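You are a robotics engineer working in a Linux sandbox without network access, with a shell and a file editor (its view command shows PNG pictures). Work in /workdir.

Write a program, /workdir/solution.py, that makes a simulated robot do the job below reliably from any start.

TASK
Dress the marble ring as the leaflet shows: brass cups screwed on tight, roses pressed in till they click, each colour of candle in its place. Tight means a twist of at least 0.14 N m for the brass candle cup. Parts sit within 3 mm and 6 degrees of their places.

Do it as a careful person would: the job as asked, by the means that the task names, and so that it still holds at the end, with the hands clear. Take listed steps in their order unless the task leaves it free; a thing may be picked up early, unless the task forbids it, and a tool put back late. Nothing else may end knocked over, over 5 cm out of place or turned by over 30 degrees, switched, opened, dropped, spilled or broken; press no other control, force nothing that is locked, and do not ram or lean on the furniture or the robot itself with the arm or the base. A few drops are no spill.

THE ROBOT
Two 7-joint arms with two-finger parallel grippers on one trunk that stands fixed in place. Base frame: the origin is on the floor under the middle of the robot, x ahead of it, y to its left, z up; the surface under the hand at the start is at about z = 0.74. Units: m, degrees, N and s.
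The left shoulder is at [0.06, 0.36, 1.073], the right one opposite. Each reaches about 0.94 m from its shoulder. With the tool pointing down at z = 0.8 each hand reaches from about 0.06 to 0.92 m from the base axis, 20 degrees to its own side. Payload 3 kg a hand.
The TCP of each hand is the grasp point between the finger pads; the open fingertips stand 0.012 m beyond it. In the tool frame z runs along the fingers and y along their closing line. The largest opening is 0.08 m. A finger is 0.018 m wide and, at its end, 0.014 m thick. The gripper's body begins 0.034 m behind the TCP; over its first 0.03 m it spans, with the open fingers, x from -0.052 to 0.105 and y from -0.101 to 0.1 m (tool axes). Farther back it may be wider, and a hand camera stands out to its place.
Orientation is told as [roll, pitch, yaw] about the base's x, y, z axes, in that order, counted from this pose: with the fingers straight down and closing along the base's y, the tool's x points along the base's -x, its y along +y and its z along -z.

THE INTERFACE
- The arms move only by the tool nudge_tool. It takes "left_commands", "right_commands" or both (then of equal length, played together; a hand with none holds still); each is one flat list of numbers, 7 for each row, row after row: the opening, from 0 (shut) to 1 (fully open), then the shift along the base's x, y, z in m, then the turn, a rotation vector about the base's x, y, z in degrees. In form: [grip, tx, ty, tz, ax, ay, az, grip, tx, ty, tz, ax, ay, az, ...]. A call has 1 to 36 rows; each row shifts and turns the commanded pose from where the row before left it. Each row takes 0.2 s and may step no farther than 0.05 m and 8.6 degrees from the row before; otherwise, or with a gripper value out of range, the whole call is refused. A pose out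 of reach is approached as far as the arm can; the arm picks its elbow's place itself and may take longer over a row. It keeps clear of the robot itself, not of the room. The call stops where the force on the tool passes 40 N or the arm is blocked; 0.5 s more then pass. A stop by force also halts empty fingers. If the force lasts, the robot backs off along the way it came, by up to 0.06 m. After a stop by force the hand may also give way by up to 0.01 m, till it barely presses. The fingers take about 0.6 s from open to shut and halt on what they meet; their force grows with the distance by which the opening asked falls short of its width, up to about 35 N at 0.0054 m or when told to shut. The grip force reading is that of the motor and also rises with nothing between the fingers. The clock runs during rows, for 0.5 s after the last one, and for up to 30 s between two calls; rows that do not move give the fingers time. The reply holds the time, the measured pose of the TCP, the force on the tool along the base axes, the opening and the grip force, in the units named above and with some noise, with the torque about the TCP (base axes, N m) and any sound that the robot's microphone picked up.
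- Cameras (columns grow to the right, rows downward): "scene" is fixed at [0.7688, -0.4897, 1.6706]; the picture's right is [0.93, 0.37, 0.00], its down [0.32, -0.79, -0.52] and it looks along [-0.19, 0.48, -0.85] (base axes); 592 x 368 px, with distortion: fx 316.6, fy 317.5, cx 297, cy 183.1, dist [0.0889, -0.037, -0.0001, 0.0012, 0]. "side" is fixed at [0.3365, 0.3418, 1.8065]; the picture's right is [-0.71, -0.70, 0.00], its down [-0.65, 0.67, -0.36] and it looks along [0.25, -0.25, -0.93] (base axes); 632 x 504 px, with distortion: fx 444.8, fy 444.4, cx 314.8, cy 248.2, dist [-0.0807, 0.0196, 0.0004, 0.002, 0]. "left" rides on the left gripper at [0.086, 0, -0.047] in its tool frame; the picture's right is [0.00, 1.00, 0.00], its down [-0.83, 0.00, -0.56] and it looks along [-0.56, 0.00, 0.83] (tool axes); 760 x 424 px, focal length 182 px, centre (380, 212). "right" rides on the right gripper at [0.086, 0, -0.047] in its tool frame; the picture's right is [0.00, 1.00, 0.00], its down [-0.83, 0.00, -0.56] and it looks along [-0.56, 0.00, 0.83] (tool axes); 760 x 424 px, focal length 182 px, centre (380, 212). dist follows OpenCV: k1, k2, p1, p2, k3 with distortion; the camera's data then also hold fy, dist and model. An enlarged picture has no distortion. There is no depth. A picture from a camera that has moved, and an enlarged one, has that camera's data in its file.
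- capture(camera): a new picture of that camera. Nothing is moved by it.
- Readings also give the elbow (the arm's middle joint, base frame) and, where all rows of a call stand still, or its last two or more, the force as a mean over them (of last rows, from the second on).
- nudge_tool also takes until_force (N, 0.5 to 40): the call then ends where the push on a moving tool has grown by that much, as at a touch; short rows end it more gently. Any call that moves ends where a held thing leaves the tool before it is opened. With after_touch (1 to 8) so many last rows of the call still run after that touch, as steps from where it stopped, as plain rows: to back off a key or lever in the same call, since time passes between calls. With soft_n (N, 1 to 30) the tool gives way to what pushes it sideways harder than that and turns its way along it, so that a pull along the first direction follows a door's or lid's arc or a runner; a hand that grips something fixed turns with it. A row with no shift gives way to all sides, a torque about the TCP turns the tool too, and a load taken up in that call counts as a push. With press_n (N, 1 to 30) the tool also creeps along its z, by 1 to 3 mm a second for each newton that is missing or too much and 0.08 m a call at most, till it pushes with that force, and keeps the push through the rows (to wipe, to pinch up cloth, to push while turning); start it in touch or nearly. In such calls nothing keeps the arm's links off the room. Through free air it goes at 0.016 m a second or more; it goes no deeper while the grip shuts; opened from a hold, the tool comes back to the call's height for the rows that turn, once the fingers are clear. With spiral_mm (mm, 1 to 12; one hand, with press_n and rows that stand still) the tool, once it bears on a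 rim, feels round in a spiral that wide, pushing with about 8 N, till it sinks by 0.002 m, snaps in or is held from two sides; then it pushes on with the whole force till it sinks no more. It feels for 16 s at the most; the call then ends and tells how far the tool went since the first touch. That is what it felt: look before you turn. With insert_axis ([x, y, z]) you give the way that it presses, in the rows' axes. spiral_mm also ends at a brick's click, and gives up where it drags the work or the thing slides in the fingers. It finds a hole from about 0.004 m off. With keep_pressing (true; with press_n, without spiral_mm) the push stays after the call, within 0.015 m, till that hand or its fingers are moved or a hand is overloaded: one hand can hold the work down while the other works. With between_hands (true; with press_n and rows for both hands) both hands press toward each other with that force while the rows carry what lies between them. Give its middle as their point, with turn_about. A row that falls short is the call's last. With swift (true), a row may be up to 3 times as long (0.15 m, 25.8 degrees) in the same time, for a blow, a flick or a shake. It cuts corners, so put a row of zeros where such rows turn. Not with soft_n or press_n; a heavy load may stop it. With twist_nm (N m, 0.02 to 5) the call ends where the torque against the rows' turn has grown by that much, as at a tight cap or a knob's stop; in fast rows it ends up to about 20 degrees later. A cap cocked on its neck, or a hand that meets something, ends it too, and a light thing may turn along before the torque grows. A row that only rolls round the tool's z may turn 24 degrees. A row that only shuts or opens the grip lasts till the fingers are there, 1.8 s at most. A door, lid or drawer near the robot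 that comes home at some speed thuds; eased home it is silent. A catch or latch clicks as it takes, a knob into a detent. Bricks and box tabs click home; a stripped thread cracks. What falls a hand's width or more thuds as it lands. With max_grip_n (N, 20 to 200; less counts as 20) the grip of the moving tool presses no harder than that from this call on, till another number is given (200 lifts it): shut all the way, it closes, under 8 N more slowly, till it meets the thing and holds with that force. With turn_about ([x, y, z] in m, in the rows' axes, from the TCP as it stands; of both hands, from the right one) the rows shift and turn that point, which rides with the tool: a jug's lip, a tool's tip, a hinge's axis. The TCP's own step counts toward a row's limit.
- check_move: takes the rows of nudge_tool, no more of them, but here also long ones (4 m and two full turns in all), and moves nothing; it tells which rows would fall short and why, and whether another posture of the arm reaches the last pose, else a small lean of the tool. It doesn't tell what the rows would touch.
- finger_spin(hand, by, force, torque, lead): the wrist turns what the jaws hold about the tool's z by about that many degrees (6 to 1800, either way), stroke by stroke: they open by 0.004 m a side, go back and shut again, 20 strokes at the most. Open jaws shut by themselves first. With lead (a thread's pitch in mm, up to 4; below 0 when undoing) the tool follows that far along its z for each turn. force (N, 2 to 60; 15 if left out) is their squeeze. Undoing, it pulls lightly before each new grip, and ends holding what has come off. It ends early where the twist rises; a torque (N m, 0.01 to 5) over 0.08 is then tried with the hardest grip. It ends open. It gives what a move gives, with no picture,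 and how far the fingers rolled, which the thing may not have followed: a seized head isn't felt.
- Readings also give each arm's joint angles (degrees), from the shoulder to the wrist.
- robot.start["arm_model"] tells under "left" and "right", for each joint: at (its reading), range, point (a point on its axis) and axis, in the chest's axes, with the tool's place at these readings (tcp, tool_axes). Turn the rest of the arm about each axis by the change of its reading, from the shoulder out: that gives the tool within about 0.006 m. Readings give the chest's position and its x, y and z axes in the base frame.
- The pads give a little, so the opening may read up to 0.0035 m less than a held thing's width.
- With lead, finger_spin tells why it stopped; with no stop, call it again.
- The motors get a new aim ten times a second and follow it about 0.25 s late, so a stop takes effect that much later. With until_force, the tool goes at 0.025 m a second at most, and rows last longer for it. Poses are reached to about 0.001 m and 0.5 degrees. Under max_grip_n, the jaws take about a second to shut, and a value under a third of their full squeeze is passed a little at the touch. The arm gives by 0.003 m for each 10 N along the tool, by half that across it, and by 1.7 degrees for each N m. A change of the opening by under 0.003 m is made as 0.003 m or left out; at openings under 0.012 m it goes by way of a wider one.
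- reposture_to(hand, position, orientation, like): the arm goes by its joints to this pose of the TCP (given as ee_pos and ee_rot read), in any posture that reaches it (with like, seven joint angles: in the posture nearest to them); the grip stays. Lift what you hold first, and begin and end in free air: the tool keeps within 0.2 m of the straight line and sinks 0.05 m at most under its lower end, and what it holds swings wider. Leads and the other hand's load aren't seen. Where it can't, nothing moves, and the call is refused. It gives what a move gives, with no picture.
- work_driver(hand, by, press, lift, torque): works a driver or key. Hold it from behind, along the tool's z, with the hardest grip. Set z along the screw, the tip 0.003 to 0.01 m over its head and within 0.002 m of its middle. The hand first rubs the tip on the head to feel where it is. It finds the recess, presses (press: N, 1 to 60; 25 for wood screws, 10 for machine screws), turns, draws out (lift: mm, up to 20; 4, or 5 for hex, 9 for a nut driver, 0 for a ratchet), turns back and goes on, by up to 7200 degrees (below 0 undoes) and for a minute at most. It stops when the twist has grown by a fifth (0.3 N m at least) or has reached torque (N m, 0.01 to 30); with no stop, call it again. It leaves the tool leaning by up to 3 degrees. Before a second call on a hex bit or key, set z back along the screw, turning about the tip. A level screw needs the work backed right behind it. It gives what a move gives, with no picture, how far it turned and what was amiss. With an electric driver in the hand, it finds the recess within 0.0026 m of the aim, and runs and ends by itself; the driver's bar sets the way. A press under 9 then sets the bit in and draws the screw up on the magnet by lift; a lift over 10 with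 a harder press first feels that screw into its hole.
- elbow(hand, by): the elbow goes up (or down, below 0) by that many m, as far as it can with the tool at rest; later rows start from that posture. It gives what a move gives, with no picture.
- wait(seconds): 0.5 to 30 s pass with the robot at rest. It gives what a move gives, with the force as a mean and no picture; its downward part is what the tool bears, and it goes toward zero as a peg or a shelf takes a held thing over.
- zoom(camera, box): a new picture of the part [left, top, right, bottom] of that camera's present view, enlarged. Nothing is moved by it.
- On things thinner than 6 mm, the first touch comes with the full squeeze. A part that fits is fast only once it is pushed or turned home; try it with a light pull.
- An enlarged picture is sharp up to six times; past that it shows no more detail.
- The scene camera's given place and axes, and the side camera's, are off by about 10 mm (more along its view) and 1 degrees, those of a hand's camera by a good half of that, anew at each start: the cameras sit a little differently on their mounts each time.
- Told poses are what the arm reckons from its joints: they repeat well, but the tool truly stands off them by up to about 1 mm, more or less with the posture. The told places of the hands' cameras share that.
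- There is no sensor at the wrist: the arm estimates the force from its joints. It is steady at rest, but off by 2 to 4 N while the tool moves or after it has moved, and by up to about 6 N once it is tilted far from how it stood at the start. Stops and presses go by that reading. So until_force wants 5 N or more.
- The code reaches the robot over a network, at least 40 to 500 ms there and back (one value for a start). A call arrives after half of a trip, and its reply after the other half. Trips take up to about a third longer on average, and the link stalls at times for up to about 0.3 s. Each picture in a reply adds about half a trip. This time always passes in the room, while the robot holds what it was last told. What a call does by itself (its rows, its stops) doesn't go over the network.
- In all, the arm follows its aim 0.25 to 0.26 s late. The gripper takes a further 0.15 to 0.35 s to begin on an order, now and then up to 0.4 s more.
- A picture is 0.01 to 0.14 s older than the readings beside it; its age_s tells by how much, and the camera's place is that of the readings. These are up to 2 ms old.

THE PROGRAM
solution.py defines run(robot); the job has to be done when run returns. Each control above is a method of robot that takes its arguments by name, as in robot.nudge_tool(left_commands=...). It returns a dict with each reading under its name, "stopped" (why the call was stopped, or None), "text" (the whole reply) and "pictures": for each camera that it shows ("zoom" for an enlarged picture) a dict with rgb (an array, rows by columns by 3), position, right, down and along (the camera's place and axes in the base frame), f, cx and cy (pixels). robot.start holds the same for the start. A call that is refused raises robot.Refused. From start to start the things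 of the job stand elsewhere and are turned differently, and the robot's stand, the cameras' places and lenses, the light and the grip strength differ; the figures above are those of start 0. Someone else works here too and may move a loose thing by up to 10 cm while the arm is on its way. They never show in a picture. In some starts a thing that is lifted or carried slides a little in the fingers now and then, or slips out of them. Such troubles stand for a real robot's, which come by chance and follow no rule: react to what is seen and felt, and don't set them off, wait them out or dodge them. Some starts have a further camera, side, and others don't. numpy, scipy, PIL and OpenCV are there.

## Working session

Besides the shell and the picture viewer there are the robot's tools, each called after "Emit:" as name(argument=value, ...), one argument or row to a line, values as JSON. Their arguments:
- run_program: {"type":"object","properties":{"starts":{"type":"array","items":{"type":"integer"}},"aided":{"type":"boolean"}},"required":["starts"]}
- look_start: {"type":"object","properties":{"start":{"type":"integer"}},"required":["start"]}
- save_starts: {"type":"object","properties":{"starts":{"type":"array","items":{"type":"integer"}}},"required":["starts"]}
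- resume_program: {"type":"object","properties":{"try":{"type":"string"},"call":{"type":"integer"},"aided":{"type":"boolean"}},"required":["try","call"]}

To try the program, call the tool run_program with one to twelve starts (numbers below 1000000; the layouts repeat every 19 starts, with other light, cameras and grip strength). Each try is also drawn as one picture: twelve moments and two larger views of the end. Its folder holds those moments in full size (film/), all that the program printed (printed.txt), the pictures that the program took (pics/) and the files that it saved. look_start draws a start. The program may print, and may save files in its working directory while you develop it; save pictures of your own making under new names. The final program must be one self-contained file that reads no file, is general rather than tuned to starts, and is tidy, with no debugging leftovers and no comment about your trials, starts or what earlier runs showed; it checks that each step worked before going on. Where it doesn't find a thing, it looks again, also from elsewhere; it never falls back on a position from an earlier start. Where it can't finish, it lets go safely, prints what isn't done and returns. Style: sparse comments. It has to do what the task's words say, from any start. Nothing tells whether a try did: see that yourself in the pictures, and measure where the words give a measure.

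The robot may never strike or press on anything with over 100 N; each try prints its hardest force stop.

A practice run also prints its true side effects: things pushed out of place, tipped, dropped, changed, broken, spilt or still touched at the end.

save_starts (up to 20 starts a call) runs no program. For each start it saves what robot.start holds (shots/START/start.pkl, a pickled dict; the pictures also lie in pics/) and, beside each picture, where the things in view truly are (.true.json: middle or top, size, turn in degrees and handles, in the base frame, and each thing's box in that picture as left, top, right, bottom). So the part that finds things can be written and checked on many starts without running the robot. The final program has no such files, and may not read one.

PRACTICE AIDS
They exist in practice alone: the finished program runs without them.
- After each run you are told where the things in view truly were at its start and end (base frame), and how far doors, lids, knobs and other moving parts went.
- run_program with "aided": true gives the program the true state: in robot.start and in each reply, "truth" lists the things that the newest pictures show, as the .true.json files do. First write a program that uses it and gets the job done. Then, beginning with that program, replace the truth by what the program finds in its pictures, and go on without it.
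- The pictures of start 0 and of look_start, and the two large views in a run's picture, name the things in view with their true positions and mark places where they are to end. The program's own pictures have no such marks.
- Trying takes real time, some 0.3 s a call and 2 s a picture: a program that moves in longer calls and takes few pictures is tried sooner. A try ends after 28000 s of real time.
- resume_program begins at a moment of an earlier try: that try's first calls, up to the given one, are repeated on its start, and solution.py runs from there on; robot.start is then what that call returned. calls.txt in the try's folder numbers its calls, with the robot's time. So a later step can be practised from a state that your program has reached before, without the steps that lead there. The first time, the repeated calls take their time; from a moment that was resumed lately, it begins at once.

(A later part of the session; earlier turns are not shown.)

```bash
cd /workdir; cat src/d_shapes.py
```

```text
class Pose:
    """A part's foot and axis. The lowest buried metres of it are out of sight."""

    def __init__(self, kind, foot, axis=UP, buried=0.0):
        self.kind, self.foot, self.axis, self.buried = kind, np.array(foot, float), np.array(axis, float), buried

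    @classmethod
    def around(cls, kind, middle, axis):
        return cls(kind, middle - kind.middle * axis, axis)

    def at(self, height):
        return self.foot + height * self.axis

    @property
    def middle(self):
        return self.at(self.kind.middle)

    @property
    def tilt(self):
        return float(np.degrees(np.arccos(np.clip(self.axis[2], -1.0, 1.0))))

    @property
    def upright_lean(self):
        """For a pose in the tool frame: the tool's lean at which the part stands upright."""
        return float(np.degrees(np.arctan2(self.axis[0], -self.axis[2])))

    def moved(self, shift, turn=(0.0, 0.0, 0.0)):
        """Shifted, and turned about the place where it is gripped."""
        axis = Rotation.from_rotvec(turn).apply(self.axis)
        return Pose(self.kind, self.at(self.kind.grip) + shift - self.kind.grip * axis, axis, self.buried)

    def into_frame(self, origin, axes):
        return Pose(self.kind, (self.foot - origin) @ axes, self.axis @ axes)

    def out_of_frame(self, origin, axes):
        return Pose(self.kind, origin + axes @ self.foot, axes @ self.axis)

    def circles(self, profile):
        side = np.cross(self.axis, UP if abs(self.axis[2]) < 0.5 else heading(0.0))
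        side /= np.linalg.norm(side)
        circle = heading(np.arange(0.0, 360.0, 10.0))[:, :2] @ np.array([side, np.cross(self.axis, side)])
        return np.concatenate([self.at(max(height, self.buried)) + radius * circle for height, radius in profile])

    def surface(self):
        """Points all over the part, with its stem or wick."""
        heights, radii = np.array(self.kind.profile).T
        steps = np.linspace(0.0, self.kind.height, int(self.kind.height / 0.004))
        wall = list(zip(steps, np.interp(steps + 0.001, heights, radii, left=0.003)))
        ends = [(height, share * radius) for height, radius in (wall[0], wall[-1]) for share in (0.0, 0.25, 0.5, 0.75)]
        return self.circles(wall + ends)

    def outline(self, view, count=90):
        """Points of the part that lie on its outline in a view, and the outline's normals in the picture."""
        points = self.circles(self.kind.profile)
        uv = view.project(points)
        corners = cv2.convexHull(uv.astype(np.float32), returnPoints=False)[:, 0]
        loop = np.append(corners, corners[0])
        edges = np.diff(uv[loop], axis=0)
        lengths = np.hypot(*edges.T)
        reached = np.append(0.0, np.cumsum(lengths))
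        stations = np.linspace(0.0, reached[-1], count, endpoint=False)
        rim = np.stack([np.interp(stations, reached, coordinate) for coordinate in points[loop].T], -1)
        edge = np.searchsorted(reached, stations, "right") - 1
        normals = edges[edge, ::-1] * [1.0, -1.0] / lengths[edge, None]
        return rim, normals * np.sign(np.sum(normals * (view.project(rim) - uv.mean(0))))


# A freedom is a likely shift and turn of a part, in six numbers.
ON_THE_LEVEL = 0.005 * np.eye(6)[:2]
ANY_WAY = np.diag([0.005, 0.005, 0.005, 0.2, 0.2, 0.2])


def in_the_grip(pose, closing):
    """The ways that a part can slide and swivel between the pads. A rose's round outline shows no swivel."""
    across, none = np.cross(closing, pose.axis), np.zeros(3)
    slides = [[*0.001 * across, *none], [*0.004 * pose.axis, *none], [*0.0003 * closing, *none]]
    return np.array(slides if pose.kind is ROSE else slides + [[*none, *0.03 * closing]])


def slide_outline(views, pose, freedoms, search, step):
    """The shift of a part that best lays its outline round its colour, and the contrast across the outline there."""
    sizes = np.linalg.norm(freedoms[:, :3], axis=1)
    steps = np.arange(-search, search + 1e-6, step)
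    grid = np.stack(np.meshgrid(*[steps] * len(freedoms)), -1).reshape(-1, len(freedoms)) / sizes
    shifts = grid @ freedoms[:, :3]
    contrast = 0.0
    for view in views:
        rim, normals = pose.outline(view, 48)
        scale = view.scale(pose.middle)
        mask = view.mask(pose.kind.tint, 0.7 * step * scale)
        uv = view.project(rim + shifts[:, None])
        band = 1.2 * step * scale * normals
        contrast += (sample(mask, uv - band, 0.0) - sample(mask, uv + band, 0.0)).mean(1) / len(views)
    best = (contrast - 0.003 * np.sum(grid ** 2, 1)).argmax()
    return pose.moved(shifts[best]), contrast[best]


def find_edges(view, pose, reach):
    """Outline points near a clear edge of the part's colour, their normals, and that edge's pixels."""
    rim, normals = pose.outline(view)
    uv, scale = view.project(rim), view.scale(pose.middle)
    inside = uv - 0.002 * scale * normals
    tinted = sample(view.mask(pose.kind.tint, 1), inside, 0.0) > 0.5
    if not tinted.any():
        return rim[:0], normals[:0], uv[:0]
    colour = np.median(sample(view.chroma, inside, 0.0)[tinted, :2], axis=0)
    offsets = np.linspace(-reach, reach, 41) * scale
    profile = sample(view.linear, uv[:, None] + offsets[:, None] * normals[:, None], 0.0)
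    inner, outer = profile[:, :10].mean(1), profile[:, -10:].mean(1)
    step = (inner - outer)[:, None]
    share = np.sum((profile - outer[:, None]) * step, -1) / (np.sum(step ** 2, -1) + 1.0)
    edge = offsets[np.cumsum(share - 0.5, axis=1).argmax(1)] + reach * scale / 40
    towards = colour - chroma_of(outer)
    clear = np.sum((chroma_of(inner) - chroma_of(outer)) * towards, -1) > 0.2 * (np.sum(towards ** 2, -1) + 0.03)
    return rim[clear], normals[clear], (uv + edge[:, None] * normals)[clear]


def refine_outline(views, pose, freedoms, reaches=(0.003, 0.002, 0.0012, 0.001)):
    """The pose that puts a part's outline on its colour's edges, and the share of the outline that fits."""
    state = np.zeros(len(freedoms))
    for reach in reaches:
        now = pose.moved(*np.split(state @ freedoms, 2))
        edges = [(view, *find_edges(view, now, reach)) for view in views]
        pivot = now.at(pose.kind.grip)

        def residuals(x):
            shift, turn = np.split(x @ freedoms, 2)
            misses = [np.sum((view.project(rim + shift + np.cross(turn, rim - pivot)) - pixels) * normals, axis=1)
                      / (0.0004 * view.scale(pivot)) for view, rim, normals, pixels in edges]
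            return np.concatenate([state + x, *misses])

        fit = least_squares(residuals, np.zeros_like(state), loss="soft_l1", max_nfev=20)
        state = state + fit.x
    fitting = np.sum(np.abs(fit.fun[len(state):]) < 1.5)
    return pose.moved(*np.split(state @ freedoms, 2)), fitting / (90 * len(views))


def fit_outline(view, pose, freedoms, search):
    """A part near a pose, searched for along the first two freedoms, and the share of its outline that fits."""
    pose, contrast = slide_outline([view], pose, freedoms[:2], search, 0.001)
    return refine_outline([view], pose, freedoms) if contrast > 0.15 else (pose, 0.0)


def right_way_up(views, pose):
    """From -1 to 1: how well the pictures bear out that a part's top is patterned and its foot is plain."""
    ends = [height for height, radius in pose.kind.profile if radius > 0.45 * pose.kind.width]
    votes, weights = [], []
    for view, (height, sign) in itertools.product(views, ((ends[0], -1.0), (ends[-1], 1.0))):
        sight = view.eye - pose.middle
        face = pose.circles([(height, radius) for radius in np.arange(0.007, 0.0131, 0.0005)])
        shade = np.log(sample(view.chroma, view.project(face), 0.0)[:, 2] + 6.0).reshape(-1, 36)
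        votes.append(sign * (2.0 * ramp(np.median(shade.std(0)), 0.03, 0.09) - 1.0))
        weights.append(ramp(sign * pose.axis @ sight / np.linalg.norm(sight), 0.2, 0.7))
    return np.dot(votes, weights) / (sum(weights) + 0.2)


def fit_any_way(views, guess, search):
    """The pose of a part that may stand, lie or lean, and the share of its outline that fits."""
    kind = guess.kind
    guess, _ = slide_outline(views, guess, ANY_WAY[:3], search, 0.005)
    count = int(100 * (kind.height / 0.03) ** 2)
    rise = np.linspace(-1.0, 1.0, count)[:, None]
    axes = rise * UP + np.sqrt(1.0 - rise ** 2) * heading(137.508 * np.arange(count))
    poses = [Pose.around(kind, guess.middle, axis) for axis in axes
             if kind not in CANDLES or abs(axis @ guess.axis) > 0.96]

    def merit(fit):
        return fit[1] + (0.0 if kind in CANDLES else 0.15 * right_way_up(views, fit[0]))

    tries = sorted((slide_outline(views, pose, ANY_WAY[:3], 0.015, 0.003) for pose in [guess] + poses), key=merit)
    pose, share = max((refine_outline(views, pose, ANY_WAY, (0.005, 0.003, 0.002, 0.0012, 0.001))
                       for pose, _ in tries[-12:]), key=merit)
    if abs(pose.axis[2]) > 0.987:
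        axis = np.sign(pose.axis[2]) * UP
        pose = Pose(kind, pose.at(kind.grip) - kind.grip * axis, axis, pose.buried)
    return pose, share


def read_leaflet(view, foot):
    """Each candle colour's seat, from the leaflet's plan: four dots in a square, and the bow beside them."""
    cell = 0.0006
    across, up = np.meshgrid(np.arange(-0.4, 0.3, cell), np.arange(-0.08, 0.28, cell))
    slope = np.cos(LEAFLET_LEAN) * UP + np.sin(LEAFLET_LEAN) * heading(0.0)
    sheet = sample(view.chroma, view.project(foot + across[..., None] * heading(-90.0) + up[..., None] * slope), 0.0)

    def spots(name):
        contours, _ = cv2.findContours(np.uint8(tint(sheet, name) > 0.5), cv2.RETR_EXTERNAL, cv2.CHAIN_APPROX_NONE)
        boxes = [cv2.minAreaRect(contour) for contour in contours if 40 < cv2.contourArea(contour) < 900]
        return [(complex(*middle), max(size) / min(size)) for middle, size, _ in boxes]

    dots = [[at for at, aspect in spots(candle.tint) if aspect < 1.7] for candle in CANDLES]
    bows = [at for at, aspect in spots("red") if aspect > 2.0]
    for *square, bow in itertools.product(*dots, bows):
        middle = sum(square) / 4
        if abs(bow - middle) * cell < 0.02:
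            continue
        spokes = (np.array(square) - middle) / (bow - middle)
        seats = np.round(np.angle(spokes) / (np.pi / 4)).astype(int) % 8
        drawn = SEAT_RADIUS / (RING_OUTER + 0.007) * np.exp(1j * np.pi / 4 * seats)
        if sorted(seats) == list(STUDS) and np.abs(spokes - drawn).max() < 0.14:
            return dict(zip(CANDLES, seats.tolist()))
    return None
```

Emit:
run_program(
  starts=[300,301,302,303,304,305,306,307,308,309,310,311],
  aided=false,
)

```text
start 300: the program ran to its end; ended at 1190 s after 643 calls; force stops 0; side effects: none; picture: runs/044_start300/film.png
truly, at the start (base frame, m): red dinner candle middle [0.676, -0.193, 0.776], turned -43.0 degrees; yellow dinner candle middle [0.73, -0.136, 0.796], turned -90.0 degrees; green dinner candle middle [0.73, -0.304, 0.806], turned -90.0 degrees; purple dinner candle middle [0.73, -0.192, 0.816], turned -90.0 degrees; brass candle cup middle [0.444, 0.21, 0.755], turned -81.0 degrees; brass candle cup middle [0.798, 0.183, 0.755], turned -108.0 degrees; brass candle cup middle [0.51, 0.13, 0.755], turned -69.0 degrees; brass candle cup middle [0.888, -0.237, 0.755], turned 163.0 degrees; pink wax rose middle [0.796, 0.277, 0.757], turned -10.0 degrees; pink wax rose middle [0.564, 0.326, 0.757], turned 4.0 degrees; pink wax rose middle [0.562, 0.243, 0.757], turned -61.0 degrees; pink wax rose middle [0.666, 0.207, 0.757], turned -38.0 degrees; candle block middle [0.73, -0.22, 0.757], turned -90.0 degrees; rose rack middle [0.73, 0.3, 0.75], turned -90.0 degrees; yellow wax cake wedge middle [0.625, -0.465, 0.763], turned 110.0 degrees; cream centre candle middle [0.725, -0.46, 0.785], turned -90.0 degrees
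truly, at the end (base frame, m): red dinner candle middle [0.627, 0.098, 0.813], turned -74.0 degrees; yellow dinner candle middle [0.737, 0.1, 0.823], turned -69.0 degrees; green dinner candle middle [0.739, -0.011, 0.833], turned -57.0 degrees; purple dinner candle middle [0.629, -0.012, 0.843], turned -137.0 degrees; brass candle cup middle [0.627, 0.098, 0.779], turned -75.0 degrees; brass candle cup middle [0.629, -0.012, 0.779], turned -110.0 degrees; brass candle cup middle [0.737, 0.1, 0.779], turned -64.0 degrees; brass candle cup middle [0.739, -0.01, 0.779], turned 174.0 degrees; pink wax rose middle [0.681, 0.122, 0.769], turned -14.0 degrees; pink wax rose middle [0.605, 0.043, 0.769], turned -103.0 degrees; pink wax rose middle [0.684, -0.034, 0.769], turned -70.0 degrees; pink wax rose middle [0.761, 0.046, 0.769], turned -139.0 degrees; pink wax cake wedge middle [0.62, -0.565, 0.763], turned 80.0 degrees; yellow wax cake wedge middle [0.625, -0.465, 0.763], turned 110.0 degrees; teal cake stand middle [0.67, -0.72, 0.758], turned -90.0 degrees; brown wax cake wedge middle [0.725, -0.56, 0.763], turned 60.0 degrees
The ring is dressed.

start 301: the program ran to its end; ended at 1314 s after 749 calls; force stops 0; side effects: none; picture: runs/044_start301/film.png
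truly, at the start (base frame, m): red dinner candle middle [0.805, -0.318, 0.776], turned 110.0 degrees; yellow dinner candle middle [0.703, -0.169, 0.796], turned -96.0 degrees; green dinner candle middle [0.685, -0.336, 0.806], turned -96.0 degrees; purple dinner candle middle [0.697, -0.225, 0.816], turned -96.0 degrees; brass candle cup middle [0.577, 0.353, 0.755], turned -108.0 degrees; brass candle cup middle [0.662, 0.326, 0.755], turned 139.0 degrees; brass candle cup middle [0.801, -0.177, 0.755], turned -176.0 degrees; brass candle cup middle [0.573, -0.156, 0.755], turned -13.0 degrees; pink wax rose middle [0.585, 0.136, 0.757], turned 8.0 degrees; pink wax rose middle [0.775, 0.421, 0.757], turned 70.0 degrees; pink wax rose middle [0.597, 0.252, 0.757], turned -49.0 degrees; pink wax rose middle [0.525, 0.131, 0.757], turned -33.0 degrees; rose rack middle [0.73, 0.25, 0.75], turned -90.0 degrees; candle block middle [0.694, -0.253, 0.757], turned -96.0 degrees; yellow wax cake wedge middle [0.625, -0.515, 0.763], turned 110.0 degrees; marble ring middle [0.684, -0.01, 0.756], turned -90.0 degrees
truly, at the end (base frame, m): red dinner candle middle [0.624, 0.042, 0.813], turned 78.0 degrees; yellow dinner candle middle [0.735, 0.044, 0.823], turned -127.0 degrees; green dinner candle middle [0.738, -0.067, 0.833], turned -125.0 degrees; purple dinner candle middle [0.627, -0.069, 0.843], turned -136.0 degrees; brass candle cup middle [0.624, 0.041, 0.779], turned -100.0 degrees; brass candle cup middle [0.735, 0.044, 0.779], turned 141.0 degrees; brass candle cup middle [0.627, -0.069, 0.779], turned 142.0 degrees; brass candle cup middle [0.737, -0.066, 0.779], turned 3.0 degrees; pink wax rose middle [0.683, -0.091, 0.769], turned 162.0 degrees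; pink wax rose middle [0.603, -0.015, 0.769], turned -15.0 degrees; pink wax rose middle [0.679, 0.065, 0.769], turned -53.0 degrees; pink wax rose middle [0.759, -0.011, 0.769], turned 67.0 degrees; pink wax cake wedge middle [0.62, -0.615, 0.763], turned 80.0 degrees; yellow wax cake wedge middle [0.625, -0.515, 0.763], turned 110.0 degrees; teal cake stand middle [0.67, -0.77, 0.758], turned -90.0 degrees; cream centre candle middle [0.725, -0.51, 0.785], turned -90.0 degrees
The ring is dressed.

start 302: the program ran to its end; ended at 1164 s after 643 calls; force stops 0; side effects: none; picture: runs/044_start302/film.png
truly, at the start (base frame, m): red dinner candle middle [0.544, -0.209, 0.776], turned -123.0 degrees; yellow dinner candle middle [0.75, -0.154, 0.796], turned -115.0 degrees; green dinner candle middle [0.68, -0.307, 0.806], turned -115.0 degrees; purple dinner candle middle [0.726, -0.205, 0.816], turned -115.0 degrees; brass candle cup middle [0.641, 0.235, 0.755], turned -6.0 degrees; brass candle cup middle [0.785, 0.193, 0.755], turned -83.0 degrees; brass candle cup middle [0.481, -0.029, 0.755], turned -103.0 degrees; brass candle cup middle [0.825, -0.341, 0.755], turned -121.0 degrees; pink wax rose middle [0.536, 0.295, 0.757], turned -147.0 degrees; pink wax rose middle [0.868, 0.46, 0.757], turned 87.0 degrees; pink wax rose middle [0.813, 0.381, 0.757], turned -16.0 degrees; pink wax rose middle [0.599, 0.458, 0.757], turned 144.0 degrees; candle block middle [0.715, -0.231, 0.757], turned -115.0 degrees; rose rack middle [0.73, 0.3, 0.75], turned -90.0 degrees; yellow wax cake wedge middle [0.625, -0.465, 0.763], turned 110.0 degrees; cream centre candle middle [0.725, -0.46, 0.785], turned -90.0 degrees
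truly, at the end (base frame, m): red dinner candle middle [0.625, 0.095, 0.813], turned -91.0 degrees; yellow dinner candle middle [0.735, 0.092, 0.823], turned -52.0 degrees; green dinner candle middle [0.732, -0.019, 0.833], turned -122.0 degrees; purple dinner candle middle [0.622, -0.015, 0.843], turned -141.0 degrees; brass candle cup middle [0.624, 0.095, 0.779], turned -3.0 degrees; brass candle cup middle [0.735, 0.092, 0.779], turned -89.0 degrees; brass candle cup middle [0.731, -0.019, 0.779], turned -103.0 degrees; brass candle cup middle [0.621, -0.015, 0.779], turned -117.0 degrees; pink wax rose middle [0.68, 0.116, 0.769], turned -156.0 degrees; pink wax rose middle [0.756, 0.036, 0.769], turned 115.0 degrees; pink wax rose middle [0.6, 0.041, 0.769], turned -83.0 degrees; pink wax rose middle [0.675, -0.04, 0.769], turned 146.0 degrees; pink wax cake wedge middle [0.62, -0.565, 0.763], turned 80.0 degrees; yellow wax cake wedge middle [0.625, -0.465, 0.763], turned 110.0 degrees; teal cake stand middle [0.67, -0.72, 0.758], turned -90.0 degrees; brown wax cake wedge middle [0.725, -0.56, 0.763], turned 60.0 degrees
The ring is dressed.

start 303: the program ran to its end; ended at 1925 s after 833 calls; force stops 0; side effects: none; picture: runs/044_start303/film.png
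truly, at the start (base frame, m): red dinner candle middle [0.766, -0.37, 0.776], turned 89.0 degrees; yellow dinner candle middle [0.668, -0.227, 0.796], turned -98.0 degrees; green dinner candle middle [0.645, -0.394, 0.806], turned -98.0 degrees; purple dinner candle middle [0.66, -0.283, 0.816], turned -98.0 degrees; brass candle cup middle [0.81, 0.227, 0.755], turned 180.0 degrees; brass candle cup middle [0.548, 0.198, 0.755], turned 19.0 degrees; brass candle cup middle [0.55, -0.287, 0.755], turned -71.0 degrees; brass candle cup middle [0.435, -0.185, 0.755], turned -133.0 degrees; pink wax rose middle [0.698, 0.102, 0.757], turned -40.0 degrees; pink wax rose middle [0.513, 0.366, 0.757], turned -28.0 degrees; pink wax rose middle [0.536, 0.127, 0.757], turned 125.0 degrees; pink wax rose middle [0.761, 0.276, 0.757], turned -95.0 degrees; candle block middle [0.656, -0.31, 0.757], turned -98.0 degrees; marble ring middle [0.584, -0.06, 0.756], turned -90.0 degrees; cream centre candle middle [0.625, -0.56, 0.785], turned -90.0 degrees; yellow wax cake wedge middle [0.525, -0.565, 0.763], turned 110.0 degrees
truly, at the end (base frame, m): red dinner candle middle [0.523, -0.01, 0.813], turned 77.0 degrees; yellow dinner candle middle [0.633, -0.007, 0.823], turned -113.0 degrees; green dinner candle middle [0.637, -0.117, 0.833], turned -127.0 degrees; purple dinner candle middle [0.526, -0.12, 0.843], turned -131.0 degrees; brass candle cup middle [0.636, -0.117, 0.779], turned -176.0 degrees; brass candle cup middle [0.633, -0.007, 0.779], turned -10.0 degrees; brass candle cup middle [0.526, -0.12, 0.779], turned -65.0 degrees; brass candle cup middle [0.523, -0.01, 0.779], turned -128.0 degrees; pink wax rose middle [0.657, -0.061, 0.769], turned -151.0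 degrees; pink wax rose middle [0.577, 0.015, 0.769], turned -32.0 degrees; pink wax rose middle [0.501, -0.066, 0.769], turned 147.0 degrees; pink wax rose middle [0.582, -0.141, 0.769], turned -80.0 degrees; yellow wax cake wedge middle [0.525, -0.565, 0.763], turned 110.0 degrees; pink wax cake wedge middle [0.52, -0.665, 0.763], turned 80.0 degrees; cream centre candle middle [0.625, -0.56, 0.785], turned -90.0 degrees; brown wax cake wedge middle [0.625, -0.66, 0.763], turned 60.0 degrees
Setback: the rose is not where it was.
Setback: the left hand was stopped on its way: stopped in row 10 (left hand): the held thing left the tool; the commanded pose is now the measured one.
Setback: the purple candle did not come up.
The ring is dressed.

start 304: the program ran to its end; ended at 1281 s after 648 calls; force stops 0; side effects: none; picture: runs/044_start304/film.png
truly, at the start (base frame, m): red dinner candle middle [0.488, -0.057, 0.776], turned -133.0 degrees; yellow dinner candle middle [0.666, -0.12, 0.796], turned -72.0 degrees; green dinner candle middle [0.717, -0.28, 0.806], turned -72.0 degrees; purple dinner candle middle [0.683, -0.173, 0.816], turned -72.0 degrees; brass candle cup middle [0.654, 0.186, 0.755], turned 174.0 degrees; brass candle cup middle [0.657, 0.341, 0.755], turned -123.0 degrees; brass candle cup middle [0.649, -0.386, 0.755], turned -143.0 degrees; brass candle cup middle [0.818, -0.275, 0.755], turned 80.0 degrees; pink wax rose middle [0.721, 0.507, 0.757], turned 48.0 degrees; pink wax rose middle [0.659, 0.434, 0.757], turned 80.0 degrees; pink wax rose middle [0.502, 0.197, 0.757], turned 166.0 degrees; pink wax rose middle [0.615, 0.26, 0.757], turned -11.0 degrees; marble ring middle [0.684, 0.04, 0.756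], turned -90.0 degrees; candle block middle [0.692, -0.2, 0.757], turned -72.0 degrees; yellow wax cake wedge middle [0.625, -0.465, 0.763], turned 110.0 degrees; rose rack middle [0.73, 0.3, 0.75], turned -90.0 degrees
truly, at the end (base frame, m): red dinner candle middle [0.628, 0.101, 0.813], turned -99.0 degrees; yellow dinner candle middle [0.739, 0.102, 0.823], turned -90.0 degrees; green dinner candle middle [0.74, -0.007, 0.833], turned -57.0 degrees; purple dinner candle middle [0.629, -0.009, 0.843], turned -38.0 degrees; brass candle cup middle [0.628, 0.101, 0.779], turned -142.0 degrees; brass candle cup middle [0.738, 0.102, 0.779], turned -118.0 degrees; brass candle cup middle [0.739, -0.008, 0.779], turned -26.0 degrees; brass candle cup middle [0.629, -0.009, 0.779], turned 97.0 degrees; pink wax rose middle [0.605, 0.046, 0.769], turned -74.0 degrees; pink wax rose middle [0.683, 0.125, 0.769], turned 73.0 degrees; pink wax rose middle [0.684, -0.031, 0.769], turned -171.0 degrees; pink wax rose middle [0.761, 0.047, 0.769], turned -74.0 degrees; pink wax cake wedge middle [0.62, -0.565, 0.763], turned 80.0 degrees; yellow wax cake wedge middle [0.625, -0.465, 0.763], turned 110.0 degrees; teal cake stand middle [0.67, -0.72, 0.758], turned -90.0 degrees; brown wax cake wedge middle [0.725, -0.56, 0.763], turned 60.0 degrees
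The ring is dressed.

start 305: the program ran to its end; ended at 1483 s after 679 calls; force stops 0; side effects: none; picture: runs/044_start305/film.png
truly, at the start (base frame, m): red dinner candle middle [0.657, -0.206, 0.776], turned 136.0 degrees; yellow dinner candle middle [0.535, -0.163, 0.796], turned -94.0 degrees; green dinner candle middle [0.525, -0.331, 0.806], turned -94.0 degrees; purple dinner candle middle [0.532, -0.219, 0.816], turned -94.0 degrees; brass candle cup middle [0.395, 0.076, 0.755], turned 84.0 degrees; brass candle cup middle [0.433, 0.263, 0.755], turned -47.0 degrees; brass candle cup middle [0.424, 0.016, 0.755], turned 57.0 degrees; brass candle cup middle [0.759, -0.308, 0.755], turned -169.0 degrees; pink wax rose middle [0.526, 0.37, 0.757], turned 156.0 degrees; pink wax rose middle [0.736, 0.311, 0.757], turned 87.0 degrees; pink wax rose middle [0.425, 0.188, 0.757], turned 107.0 degrees; pink wax rose middle [0.655, 0.462, 0.757], turned 3.0 degrees; candle block middle [0.53, -0.247, 0.757], turned -94.0 degrees; yellow wax cake wedge middle [0.525, -0.465, 0.763], turned 110.0 degrees; rose rack middle [0.63, 0.3, 0.75], turned -90.0 degrees; cream centre candle middle [0.625, -0.46, 0.785], turned -90.0 degrees
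truly, at the end (base frame, m): red dinner candle middle [0.526, 0.091, 0.813], turned 100.0 degrees; yellow dinner candle middle [0.636, 0.094, 0.823], turned -127.0 degrees; green dinner candle middle [0.638, -0.017, 0.833], turned -121.0 degrees; purple dinner candle middle [0.528, -0.019, 0.843], turned -134.0 degrees; brass candle cup middle [0.525, 0.091, 0.779], turned 120.0 degrees; brass candle cup middle [0.638, -0.017, 0.779], turned -79.0 degrees; brass candle cup middle [0.636, 0.094, 0.779], turned 59.0 degrees; brass candle cup middle [0.528, -0.019, 0.779], turned 157.0 degrees; pink wax rose middle [0.504, 0.036, 0.769], turned 74.0 degrees; pink wax rose middle [0.66, 0.039, 0.769], turned 52.0 degrees; pink wax rose middle [0.583, -0.041, 0.769], turned 115.0 degrees; pink wax rose middle [0.58, 0.115, 0.769], turned -52.0 degrees; pink wax cake wedge middle [0.52, -0.565, 0.763], turned 80.0 degrees; yellow wax cake wedge middle [0.525, -0.465, 0.763], turned 110.0 degrees; teal cake stand middle [0.57, -0.72, 0.758], turned -90.0 degrees; brown wax cake wedge middle [0.625, -0.56, 0.763], turned 60.0 degrees
The ring is dressed.

start 306: the program ran to its end; ended at 1379 s after 716 calls; force stops 0; side effects: none; picture: runs/044_start306/film.png
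truly, at the start (base frame, m): red dinner candle middle [0.543, 0.004, 0.776], turned 92.0 degrees; yellow dinner candle middle [0.628, -0.125, 0.796], turned -73.0 degrees; green dinner candle middle [0.677, -0.286, 0.806], turned -73.0 degrees; purple dinner candle middle [0.645, -0.179, 0.816], turned -73.0 degrees; brass candle cup middle [0.846, 0.269, 0.755], turned 118.0 degrees; brass candle cup middle [0.804, 0.199, 0.755], turned -25.0 degrees; brass candle cup middle [0.464, -0.134, 0.755], turned -108.0 degrees; brass candle cup middle [0.641, -0.397, 0.755], turned 79.0 degrees; pink wax rose middle [0.542, 0.279, 0.757], turned 121.0 degrees; pink wax rose middle [0.67, 0.291, 0.757], turned 165.0 degrees; pink wax rose middle [0.59, 0.391, 0.757], turned -172.0 degrees; pink wax rose middle [0.621, 0.187, 0.757], turned 56.0 degrees; candle block middle [0.653, -0.206, 0.757], turned -73.0 degrees; rose rack middle [0.73, 0.3, 0.75], turned -90.0 degrees; marble ring middle [0.684, 0.04, 0.756], turned -90.0 degrees; yellow wax cake wedge middle [0.625, -0.465, 0.763], turned 110.0 degrees
truly, at the end (base frame, m): red dinner candle middle [0.63, 0.094, 0.813], turned 93.0 degrees; yellow dinner candle middle [0.74, 0.092, 0.823], turned -4.0 degrees; green dinner candle middle [0.738, -0.018, 0.833], turned -58.0 degrees; purple dinner candle middle [0.628, -0.016, 0.843], turned -39.0 degrees; brass candle cup middle [0.74, 0.092, 0.779], turned 128.0 degrees; brass candle cup middle [0.629, 0.094, 0.779], turned -30.0 degrees; brass candle cup middle [0.628, -0.016, 0.779], turned -75.0 degrees; brass candle cup middle [0.738, -0.018, 0.779], turned 172.0 degrees; pink wax rose middle [0.685, 0.116, 0.769], turned 114.0 degrees; pink wax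 rose middle [0.762, 0.037, 0.769], turned 87.0 degrees; pink wax rose middle [0.683, -0.04, 0.769], turned -164.0 degrees; pink wax rose middle [0.606, 0.039, 0.769], turned 106.0 degrees; pink wax cake wedge middle [0.62, -0.565, 0.763], turned 80.0 degrees; yellow wax cake wedge middle [0.625, -0.465, 0.763], turned 110.0 degrees; teal cake stand middle [0.67, -0.72, 0.758], turned -90.0 degrees; brown wax cake wedge middle [0.725, -0.56, 0.763], turned 60.0 degrees
Setback: the rose is not where it was.
The ring is dressed.

start 307: the program ran to its end; ended at 1609 s after 816 calls; force stops 1, the hardest at 40 N; side effects: none; picture: runs/044_start307/film.png
truly, at the start (base frame, m): red dinner candle middle [0.708, -0.231, 0.776], turned -47.0 degrees; yellow dinner candle middle [0.601, -0.17, 0.796], turned -85.0 degrees; green dinner candle middle [0.617, -0.338, 0.806], turned -85.0 degrees; purple dinner candle middle [0.607, -0.226, 0.816], turned -85.0 degrees; brass candle cup middle [0.43, 0.23, 0.755], turned 50.0 degrees; brass candle cup middle [0.675, 0.451, 0.755], turned -155.0 degrees; brass candle cup middle [0.747, -0.356, 0.755], turned -140.0 degrees; brass candle cup middle [0.516, -0.252, 0.755], turned 70.0 degrees; pink wax rose middle [0.486, 0.275, 0.757], turned 13.0 degrees; pink wax rose middle [0.814, 0.317, 0.757], turned -21.0 degrees; pink wax rose middle [0.499, 0.222, 0.757], turned -94.0 degrees; pink wax rose middle [0.733, 0.143, 0.757], turned -26.0 degrees; marble ring middle [0.584, -0.01, 0.756], turned -90.0 degrees; rose rack middle [0.63, 0.25, 0.75], turned -90.0 degrees; yellow wax cake wedge middle [0.525, -0.515, 0.763], turned 110.0 degrees; candle block middle [0.609, -0.254, 0.757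], turned -85.0 degrees
truly, at the end (base frame, m): red dinner candle middle [0.529, 0.045, 0.813], turned -46.0 degrees; yellow dinner candle middle [0.639, 0.042, 0.823], turned -114.0 degrees; green dinner candle middle [0.636, -0.069, 0.833], turned -120.0 degrees; purple dinner candle middle [0.526, -0.066, 0.843], turned -49.0 degrees; brass candle cup middle [0.639, 0.042, 0.779], turned 52.0 degrees; brass candle cup middle [0.529, 0.045, 0.779], turned -151.0 degrees; brass candle cup middle [0.636, -0.069, 0.779], turned 159.0 degrees; brass candle cup middle [0.526, -0.065, 0.779], turned 69.0 degrees; pink wax rose middle [0.505, -0.009, 0.769], turned -5.0 degrees; pink wax rose middle [0.58, -0.09, 0.769], turned 126.0 degrees; pink wax rose middle [0.66, -0.014, 0.769], turned 171.0 degrees; pink wax rose middle [0.585, 0.066, 0.769], turned -16.0 degrees; pink wax cake wedge middle [0.52, -0.615, 0.763], turned 80.0 degrees; yellow wax cake wedge middle [0.525, -0.515, 0.763], turned 110.0 degrees; cream centre candle middle [0.625, -0.51, 0.785], turned -90.0 degrees; brown wax cake wedge middle [0.625, -0.61, 0.763], turned 60.0 degrees
Setback: the cup is not where it was.
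Setback: the right hand was stopped on its way: stopped in row 3 (right hand): the held thing left the tool; the commanded pose is now the measured one.
Setback: the purple candle did not come up.
The ring is dressed.

start 308: the program ran to its end; ended at 1221 s after 640 calls; force stops 0; side effects: none; picture: runs/044_start308/film.png
truly, at the start (base frame, m): red dinner candle middle [0.502, -0.199, 0.776], turned -143.0 degrees; yellow dinner candle middle [0.678, -0.175, 0.796], turned -103.0 degrees; green dinner candle middle [0.642, -0.339, 0.806], turned -103.0 degrees; purple dinner candle middle [0.666, -0.23, 0.816], turned -103.0 degrees; brass candle cup middle [0.701, 0.172, 0.755], turned -149.0 degrees; brass candle cup middle [0.514, 0.138, 0.755], turned -129.0 degrees; brass candle cup middle [0.465, -0.283, 0.755], turned 132.0 degrees; brass candle cup middle [0.791, -0.325, 0.755], turned -107.0 degrees; pink wax rose middle [0.562, 0.214, 0.757], turned -122.0 degrees; pink wax rose middle [0.38, 0.023, 0.757], turned 85.0 degrees; pink wax rose middle [0.447, 0.15, 0.757], turned 117.0 degrees; pink wax rose middle [0.74, 0.315, 0.757], turned 130.0 degrees; marble ring middle [0.584, -0.01, 0.756], turned -90.0 degrees; cream centre candle middle [0.625, -0.51, 0.785], turned -90.0 degrees; yellow wax cake wedge middle [0.525, -0.515, 0.763], turned 110.0 degrees; candle block middle [0.66, -0.257, 0.757], turned -103.0 degrees
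truly, at the end (base frame, m): red dinner candle middle [0.523, 0.042, 0.813], turned 163.0 degrees; yellow dinner candle middle [0.633, 0.044, 0.823], turned -124.0 degrees; green dinner candle middle [0.636, -0.067, 0.833], turned -123.0 degrees; purple dinner candle middle [0.526, -0.069, 0.843], turned -133.0 degrees; brass candle cup middle [0.523, 0.041, 0.779], turned -147.0 degrees; brass candle cup middle [0.633, 0.044, 0.779], turned -108.0 degrees; brass candle cup middle [0.525, -0.069, 0.779], turned 118.0 degrees; brass candle cup middle [0.635, -0.066, 0.779], turned 157.0 degrees; pink wax rose middle [0.657, -0.011, 0.769], turned 140.0 degrees; pink wax rose middle [0.581, -0.091, 0.769], turned 92.0 degrees; pink wax rose middle [0.501, -0.014, 0.769], turned 36.0 degrees; pink wax rose middle [0.577, 0.065, 0.769], turned 124.0 degrees; pink wax cake wedge middle [0.52, -0.615, 0.763], turned 80.0 degrees; yellow wax cake wedge middle [0.525, -0.515, 0.763], turned 110.0 degrees; cream centre candle middle [0.625, -0.51, 0.785], turned -90.0 degrees; brown wax cake wedge middle [0.625, -0.61, 0.763], turned 60.0 degrees
The ring is dressed.

start 309: the program ran to its end; ended at 1071 s after 612 calls; force stops 0; side effects: none; picture: runs/044_start309/film.png
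truly, at the start (base frame, m): red dinner candle middle [0.549, -0.277, 0.776], turned 86.0 degrees; yellow dinner candle middle [0.651, -0.117, 0.796], turned -96.0 degrees; green dinner candle middle [0.635, -0.285, 0.806], turned -96.0 degrees; purple dinner candle middle [0.646, -0.173, 0.816], turned -96.0 degrees; brass candle cup middle [0.727, 0.236, 0.755], turned -121.0 degrees; brass candle cup middle [0.417, 0.287, 0.755], turned -172.0 degrees; brass candle cup middle [0.681, -0.052, 0.755], turned -110.0 degrees; brass candle cup middle [0.72, -0.175, 0.755], turned -139.0 degrees; pink wax rose middle [0.41, 0.178, 0.757], turned 143.0 degrees; pink wax rose middle [0.506, 0.324, 0.757], turned -75.0 degrees; pink wax rose middle [0.589, 0.502, 0.757], turned 88.0 degrees; pink wax rose middle [0.765, 0.475, 0.757], turned 121.0 degrees; marble ring middle [0.584, 0.09, 0.756], turned -90.0 degrees; candle block middle [0.643, -0.201, 0.757], turned -96.0 degrees; cream centre candle middle [0.625, -0.41, 0.785], turned -90.0 degrees; rose rack middle [0.63, 0.35, 0.75], turned -90.0 degrees
truly, at the end (base frame, m): red dinner candle middle [0.528, 0.145, 0.813], turned 133.0 degrees; yellow dinner candle middle [0.638, 0.146, 0.823], turned -62.0 degrees; green dinner candle middle [0.64, 0.036, 0.833], turned -124.0 degrees; purple dinner candle middle [0.53, 0.035, 0.843], turned -137.0 degrees; brass candle cup middle [0.528, 0.145, 0.779], turned -118.0 degrees; brass candle cup middle [0.529, 0.034, 0.779], turned -171.0 degrees; brass candle cup middle [0.638, 0.146, 0.779], turned 41.0 degrees; brass candle cup middle [0.64, 0.036, 0.779], turned 86.0 degrees; pink wax rose middle [0.662, 0.091, 0.769], turned 52.0 degrees; pink wax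 rose middle [0.506, 0.089, 0.769], turned -157.0 degrees; pink wax rose middle [0.583, 0.168, 0.769], turned 118.0 degrees; pink wax rose middle [0.585, 0.012, 0.769], turned 129.0 degrees; pink wax cake wedge middle [0.52, -0.515, 0.763], turned 80.0 degrees; teal cake stand middle [0.57, -0.67, 0.758], turned -90.0 degrees; yellow wax cake wedge middle [0.525, -0.415, 0.763], turned 110.0 degrees; brown wax cake wedge middle [0.625, -0.51, 0.763], turned 60.0 degrees
The ring is dressed.

start 310: the program ran to its end; ended at 1379 s after 697 calls; force stops 1, the hardest at 40 N; side effects: none; picture: runs/044_start310/film.png
truly, at the start (base frame, m): red dinner candle middle [0.47, -0.21, 0.776], turned 98.0 degrees; yellow dinner candle middle [0.644, -0.257, 0.796], turned -98.0 degrees; green dinner candle middle [0.62, -0.423, 0.806], turned -98.0 degrees; purple dinner candle middle [0.636, -0.312, 0.816], turned -98.0 degrees; brass candle cup middle [0.759, 0.133, 0.755], turned 36.0 degrees; brass candle cup middle [0.42, 0.098, 0.755], turned 93.0 degrees; brass candle cup middle [0.437, -0.399, 0.755], turned 22.0 degrees; brass candle cup middle [0.51, -0.323, 0.755], turned 121.0 degrees; pink wax rose middle [0.52, 0.326, 0.757], turned -5.0 degrees; pink wax rose middle [0.787, 0.251, 0.757], turned 126.0 degrees; pink wax rose middle [0.706, 0.17, 0.757], turned 96.0 degrees; pink wax rose middle [0.513, 0.126, 0.757], turned 104.0 degrees; candle block middle [0.632, -0.34, 0.757], turned -98.0 degrees; marble ring middle [0.584, -0.06, 0.756], turned -90.0 degrees; rose rack middle [0.63, 0.2, 0.75], turned -90.0 degrees; yellow wax cake wedge middle [0.525, -0.565, 0.763], turned 110.0 degrees
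truly, at the end (base frame, m): red dinner candle middle [0.525, -0.004, 0.813], turned 101.0 degrees; yellow dinner candle middle [0.634, -0.008, 0.823], turned -73.0 degrees; green dinner candle middle [0.631, -0.118, 0.833], turned -123.0 degrees; purple dinner candle middle [0.52, -0.113, 0.843], turned -145.0 degrees; brass candle cup middle [0.634, -0.007, 0.779], turned 50.0 degrees; brass candle cup middle [0.524, -0.003, 0.779], turned 98.0 degrees; brass candle cup middle [0.63, -0.117, 0.779], turned 21.0 degrees; brass candle cup middle [0.52, -0.114, 0.779], turned 140.0 degrees; pink wax rose middle [0.58, 0.018, 0.769], turned -15.0 degrees; pink wax rose middle [0.499, -0.058, 0.769], turned 43.0 degrees; pink wax rose middle [0.655, -0.063, 0.769], turned -1.0 degrees; pink wax rose middle [0.574, -0.138, 0.769], turned 105.0 degrees; yellow wax cake wedge middle [0.525, -0.565, 0.763], turned 110.0 degrees; pink wax cake wedge middle [0.52, -0.665, 0.763], turned 80.0 degrees; cream centre candle middle [0.625, -0.56, 0.785], turned -90.0 degrees; brown wax cake wedge middle [0.625, -0.66, 0.763], turned 60.0 degrees
Setback: the yellow candle did not come up.
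The ring is dressed.

start 311: the program ran to its end; ended at 1484 s after 731 calls; force stops 0; side effects: none; picture: runs/044_start311/film.png
truly, at the start (base frame, m): red dinner candle middle [0.685, -0.302, 0.776], turned -44.0 degrees; yellow dinner candle middle [0.563, -0.222, 0.796], turned -72.0 degrees; green dinner candle middle [0.616, -0.381, 0.806], turned -72.0 degrees; purple dinner candle middle [0.581, -0.275, 0.816], turned -72.0 degrees; brass candle cup middle [0.721, 0.225, 0.755], turned -177.0 degrees; brass candle cup middle [0.734, 0.391, 0.755], turned 141.0 degrees; brass candle cup middle [0.431, -0.295, 0.755], turned 24.0 degrees; brass candle cup middle [0.739, -0.426, 0.755], turned 163.0 degrees; pink wax rose middle [0.349, 0.168, 0.757], turned 20.0 degrees; pink wax rose middle [0.656, 0.348, 0.757], turned 162.0 degrees; pink wax rose middle [0.338, 0.084, 0.757], turned 27.0 degrees; pink wax rose middle [0.688, -0.217, 0.757], turned -78.0 degrees; rose rack middle [0.63, 0.2, 0.75], turned -90.0 degrees; leaflet middle [0.835, -0.063, 0.873], turned -88.0 degrees; candle block middle [0.59, -0.302, 0.757], turned -72.0 degrees; marble ring middle [0.584, -0.06, 0.756], turned -90.0 degrees
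truly, at the end (base frame, m): red dinner candle middle [0.527, -0.006, 0.813], turned -63.0 degrees; yellow dinner candle middle [0.638, -0.01, 0.823], turned -90.0 degrees; green dinner candle middle [0.635, -0.12, 0.833], turned -62.0 degrees; purple dinner candle middle [0.525, -0.117, 0.843], turned -38.0 degrees; brass candle cup middle [0.528, -0.006, 0.779], turned -177.0 degrees; brass candle cup middle [0.638, -0.01, 0.779], turned 142.0 degrees; brass candle cup middle [0.635, -0.12, 0.779], turned 23.0 degrees; brass candle cup middle [0.524, -0.116, 0.779], turned 44.0 degrees; pink wax rose middle [0.659, -0.065, 0.769], turned 75.0 degrees; pink wax rose middle [0.503, -0.061, 0.769], turned 126.0 degrees; pink wax rose middle [0.584, 0.015, 0.769], turned -21.0 degrees; pink wax rose middle [0.579, -0.141, 0.769], turned -83.0 degrees; yellow wax cake wedge middle [0.525, -0.565, 0.763], turned 110.0 degrees; pink wax cake wedge middle [0.52, -0.665, 0.763], turned 80.0 degrees; cream centre candle middle [0.625, -0.56, 0.785], turned -90.0 degrees; brown wax cake wedge middle [0.625, -0.66, 0.763], turned 60.0 degrees
Setback: the rose is not where it was.
The ring is dressed.
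```

```bash
cd /workdir; cp solution.py final_v2.py; rm -rf src_v7; cp -r src src_v7; ls runs/044_start303 runs/044_start303/film; cat runs/044_start303/printed.txt
```

```text
runs/044_start303:
calls.txt
film
film.png
pics
printed.txt
solution.py

runs/044_start303/film:
00_0s.png
01_52s.png
02_100s.png
03_164s.png
04_270s.png
05_456s.png
06_639s.png
07_894s.png
08_1113s.png
09_1373s.png
10_1606s.png
11_1925s.png
Setback: the rose is not where it was.
Setback: the left hand was stopped on its way: stopped in row 10 (left hand): the held thing left the tool; the commanded pose is now the measured one.
Setback: the purple candle did not come up.
The ring is dressed.
```

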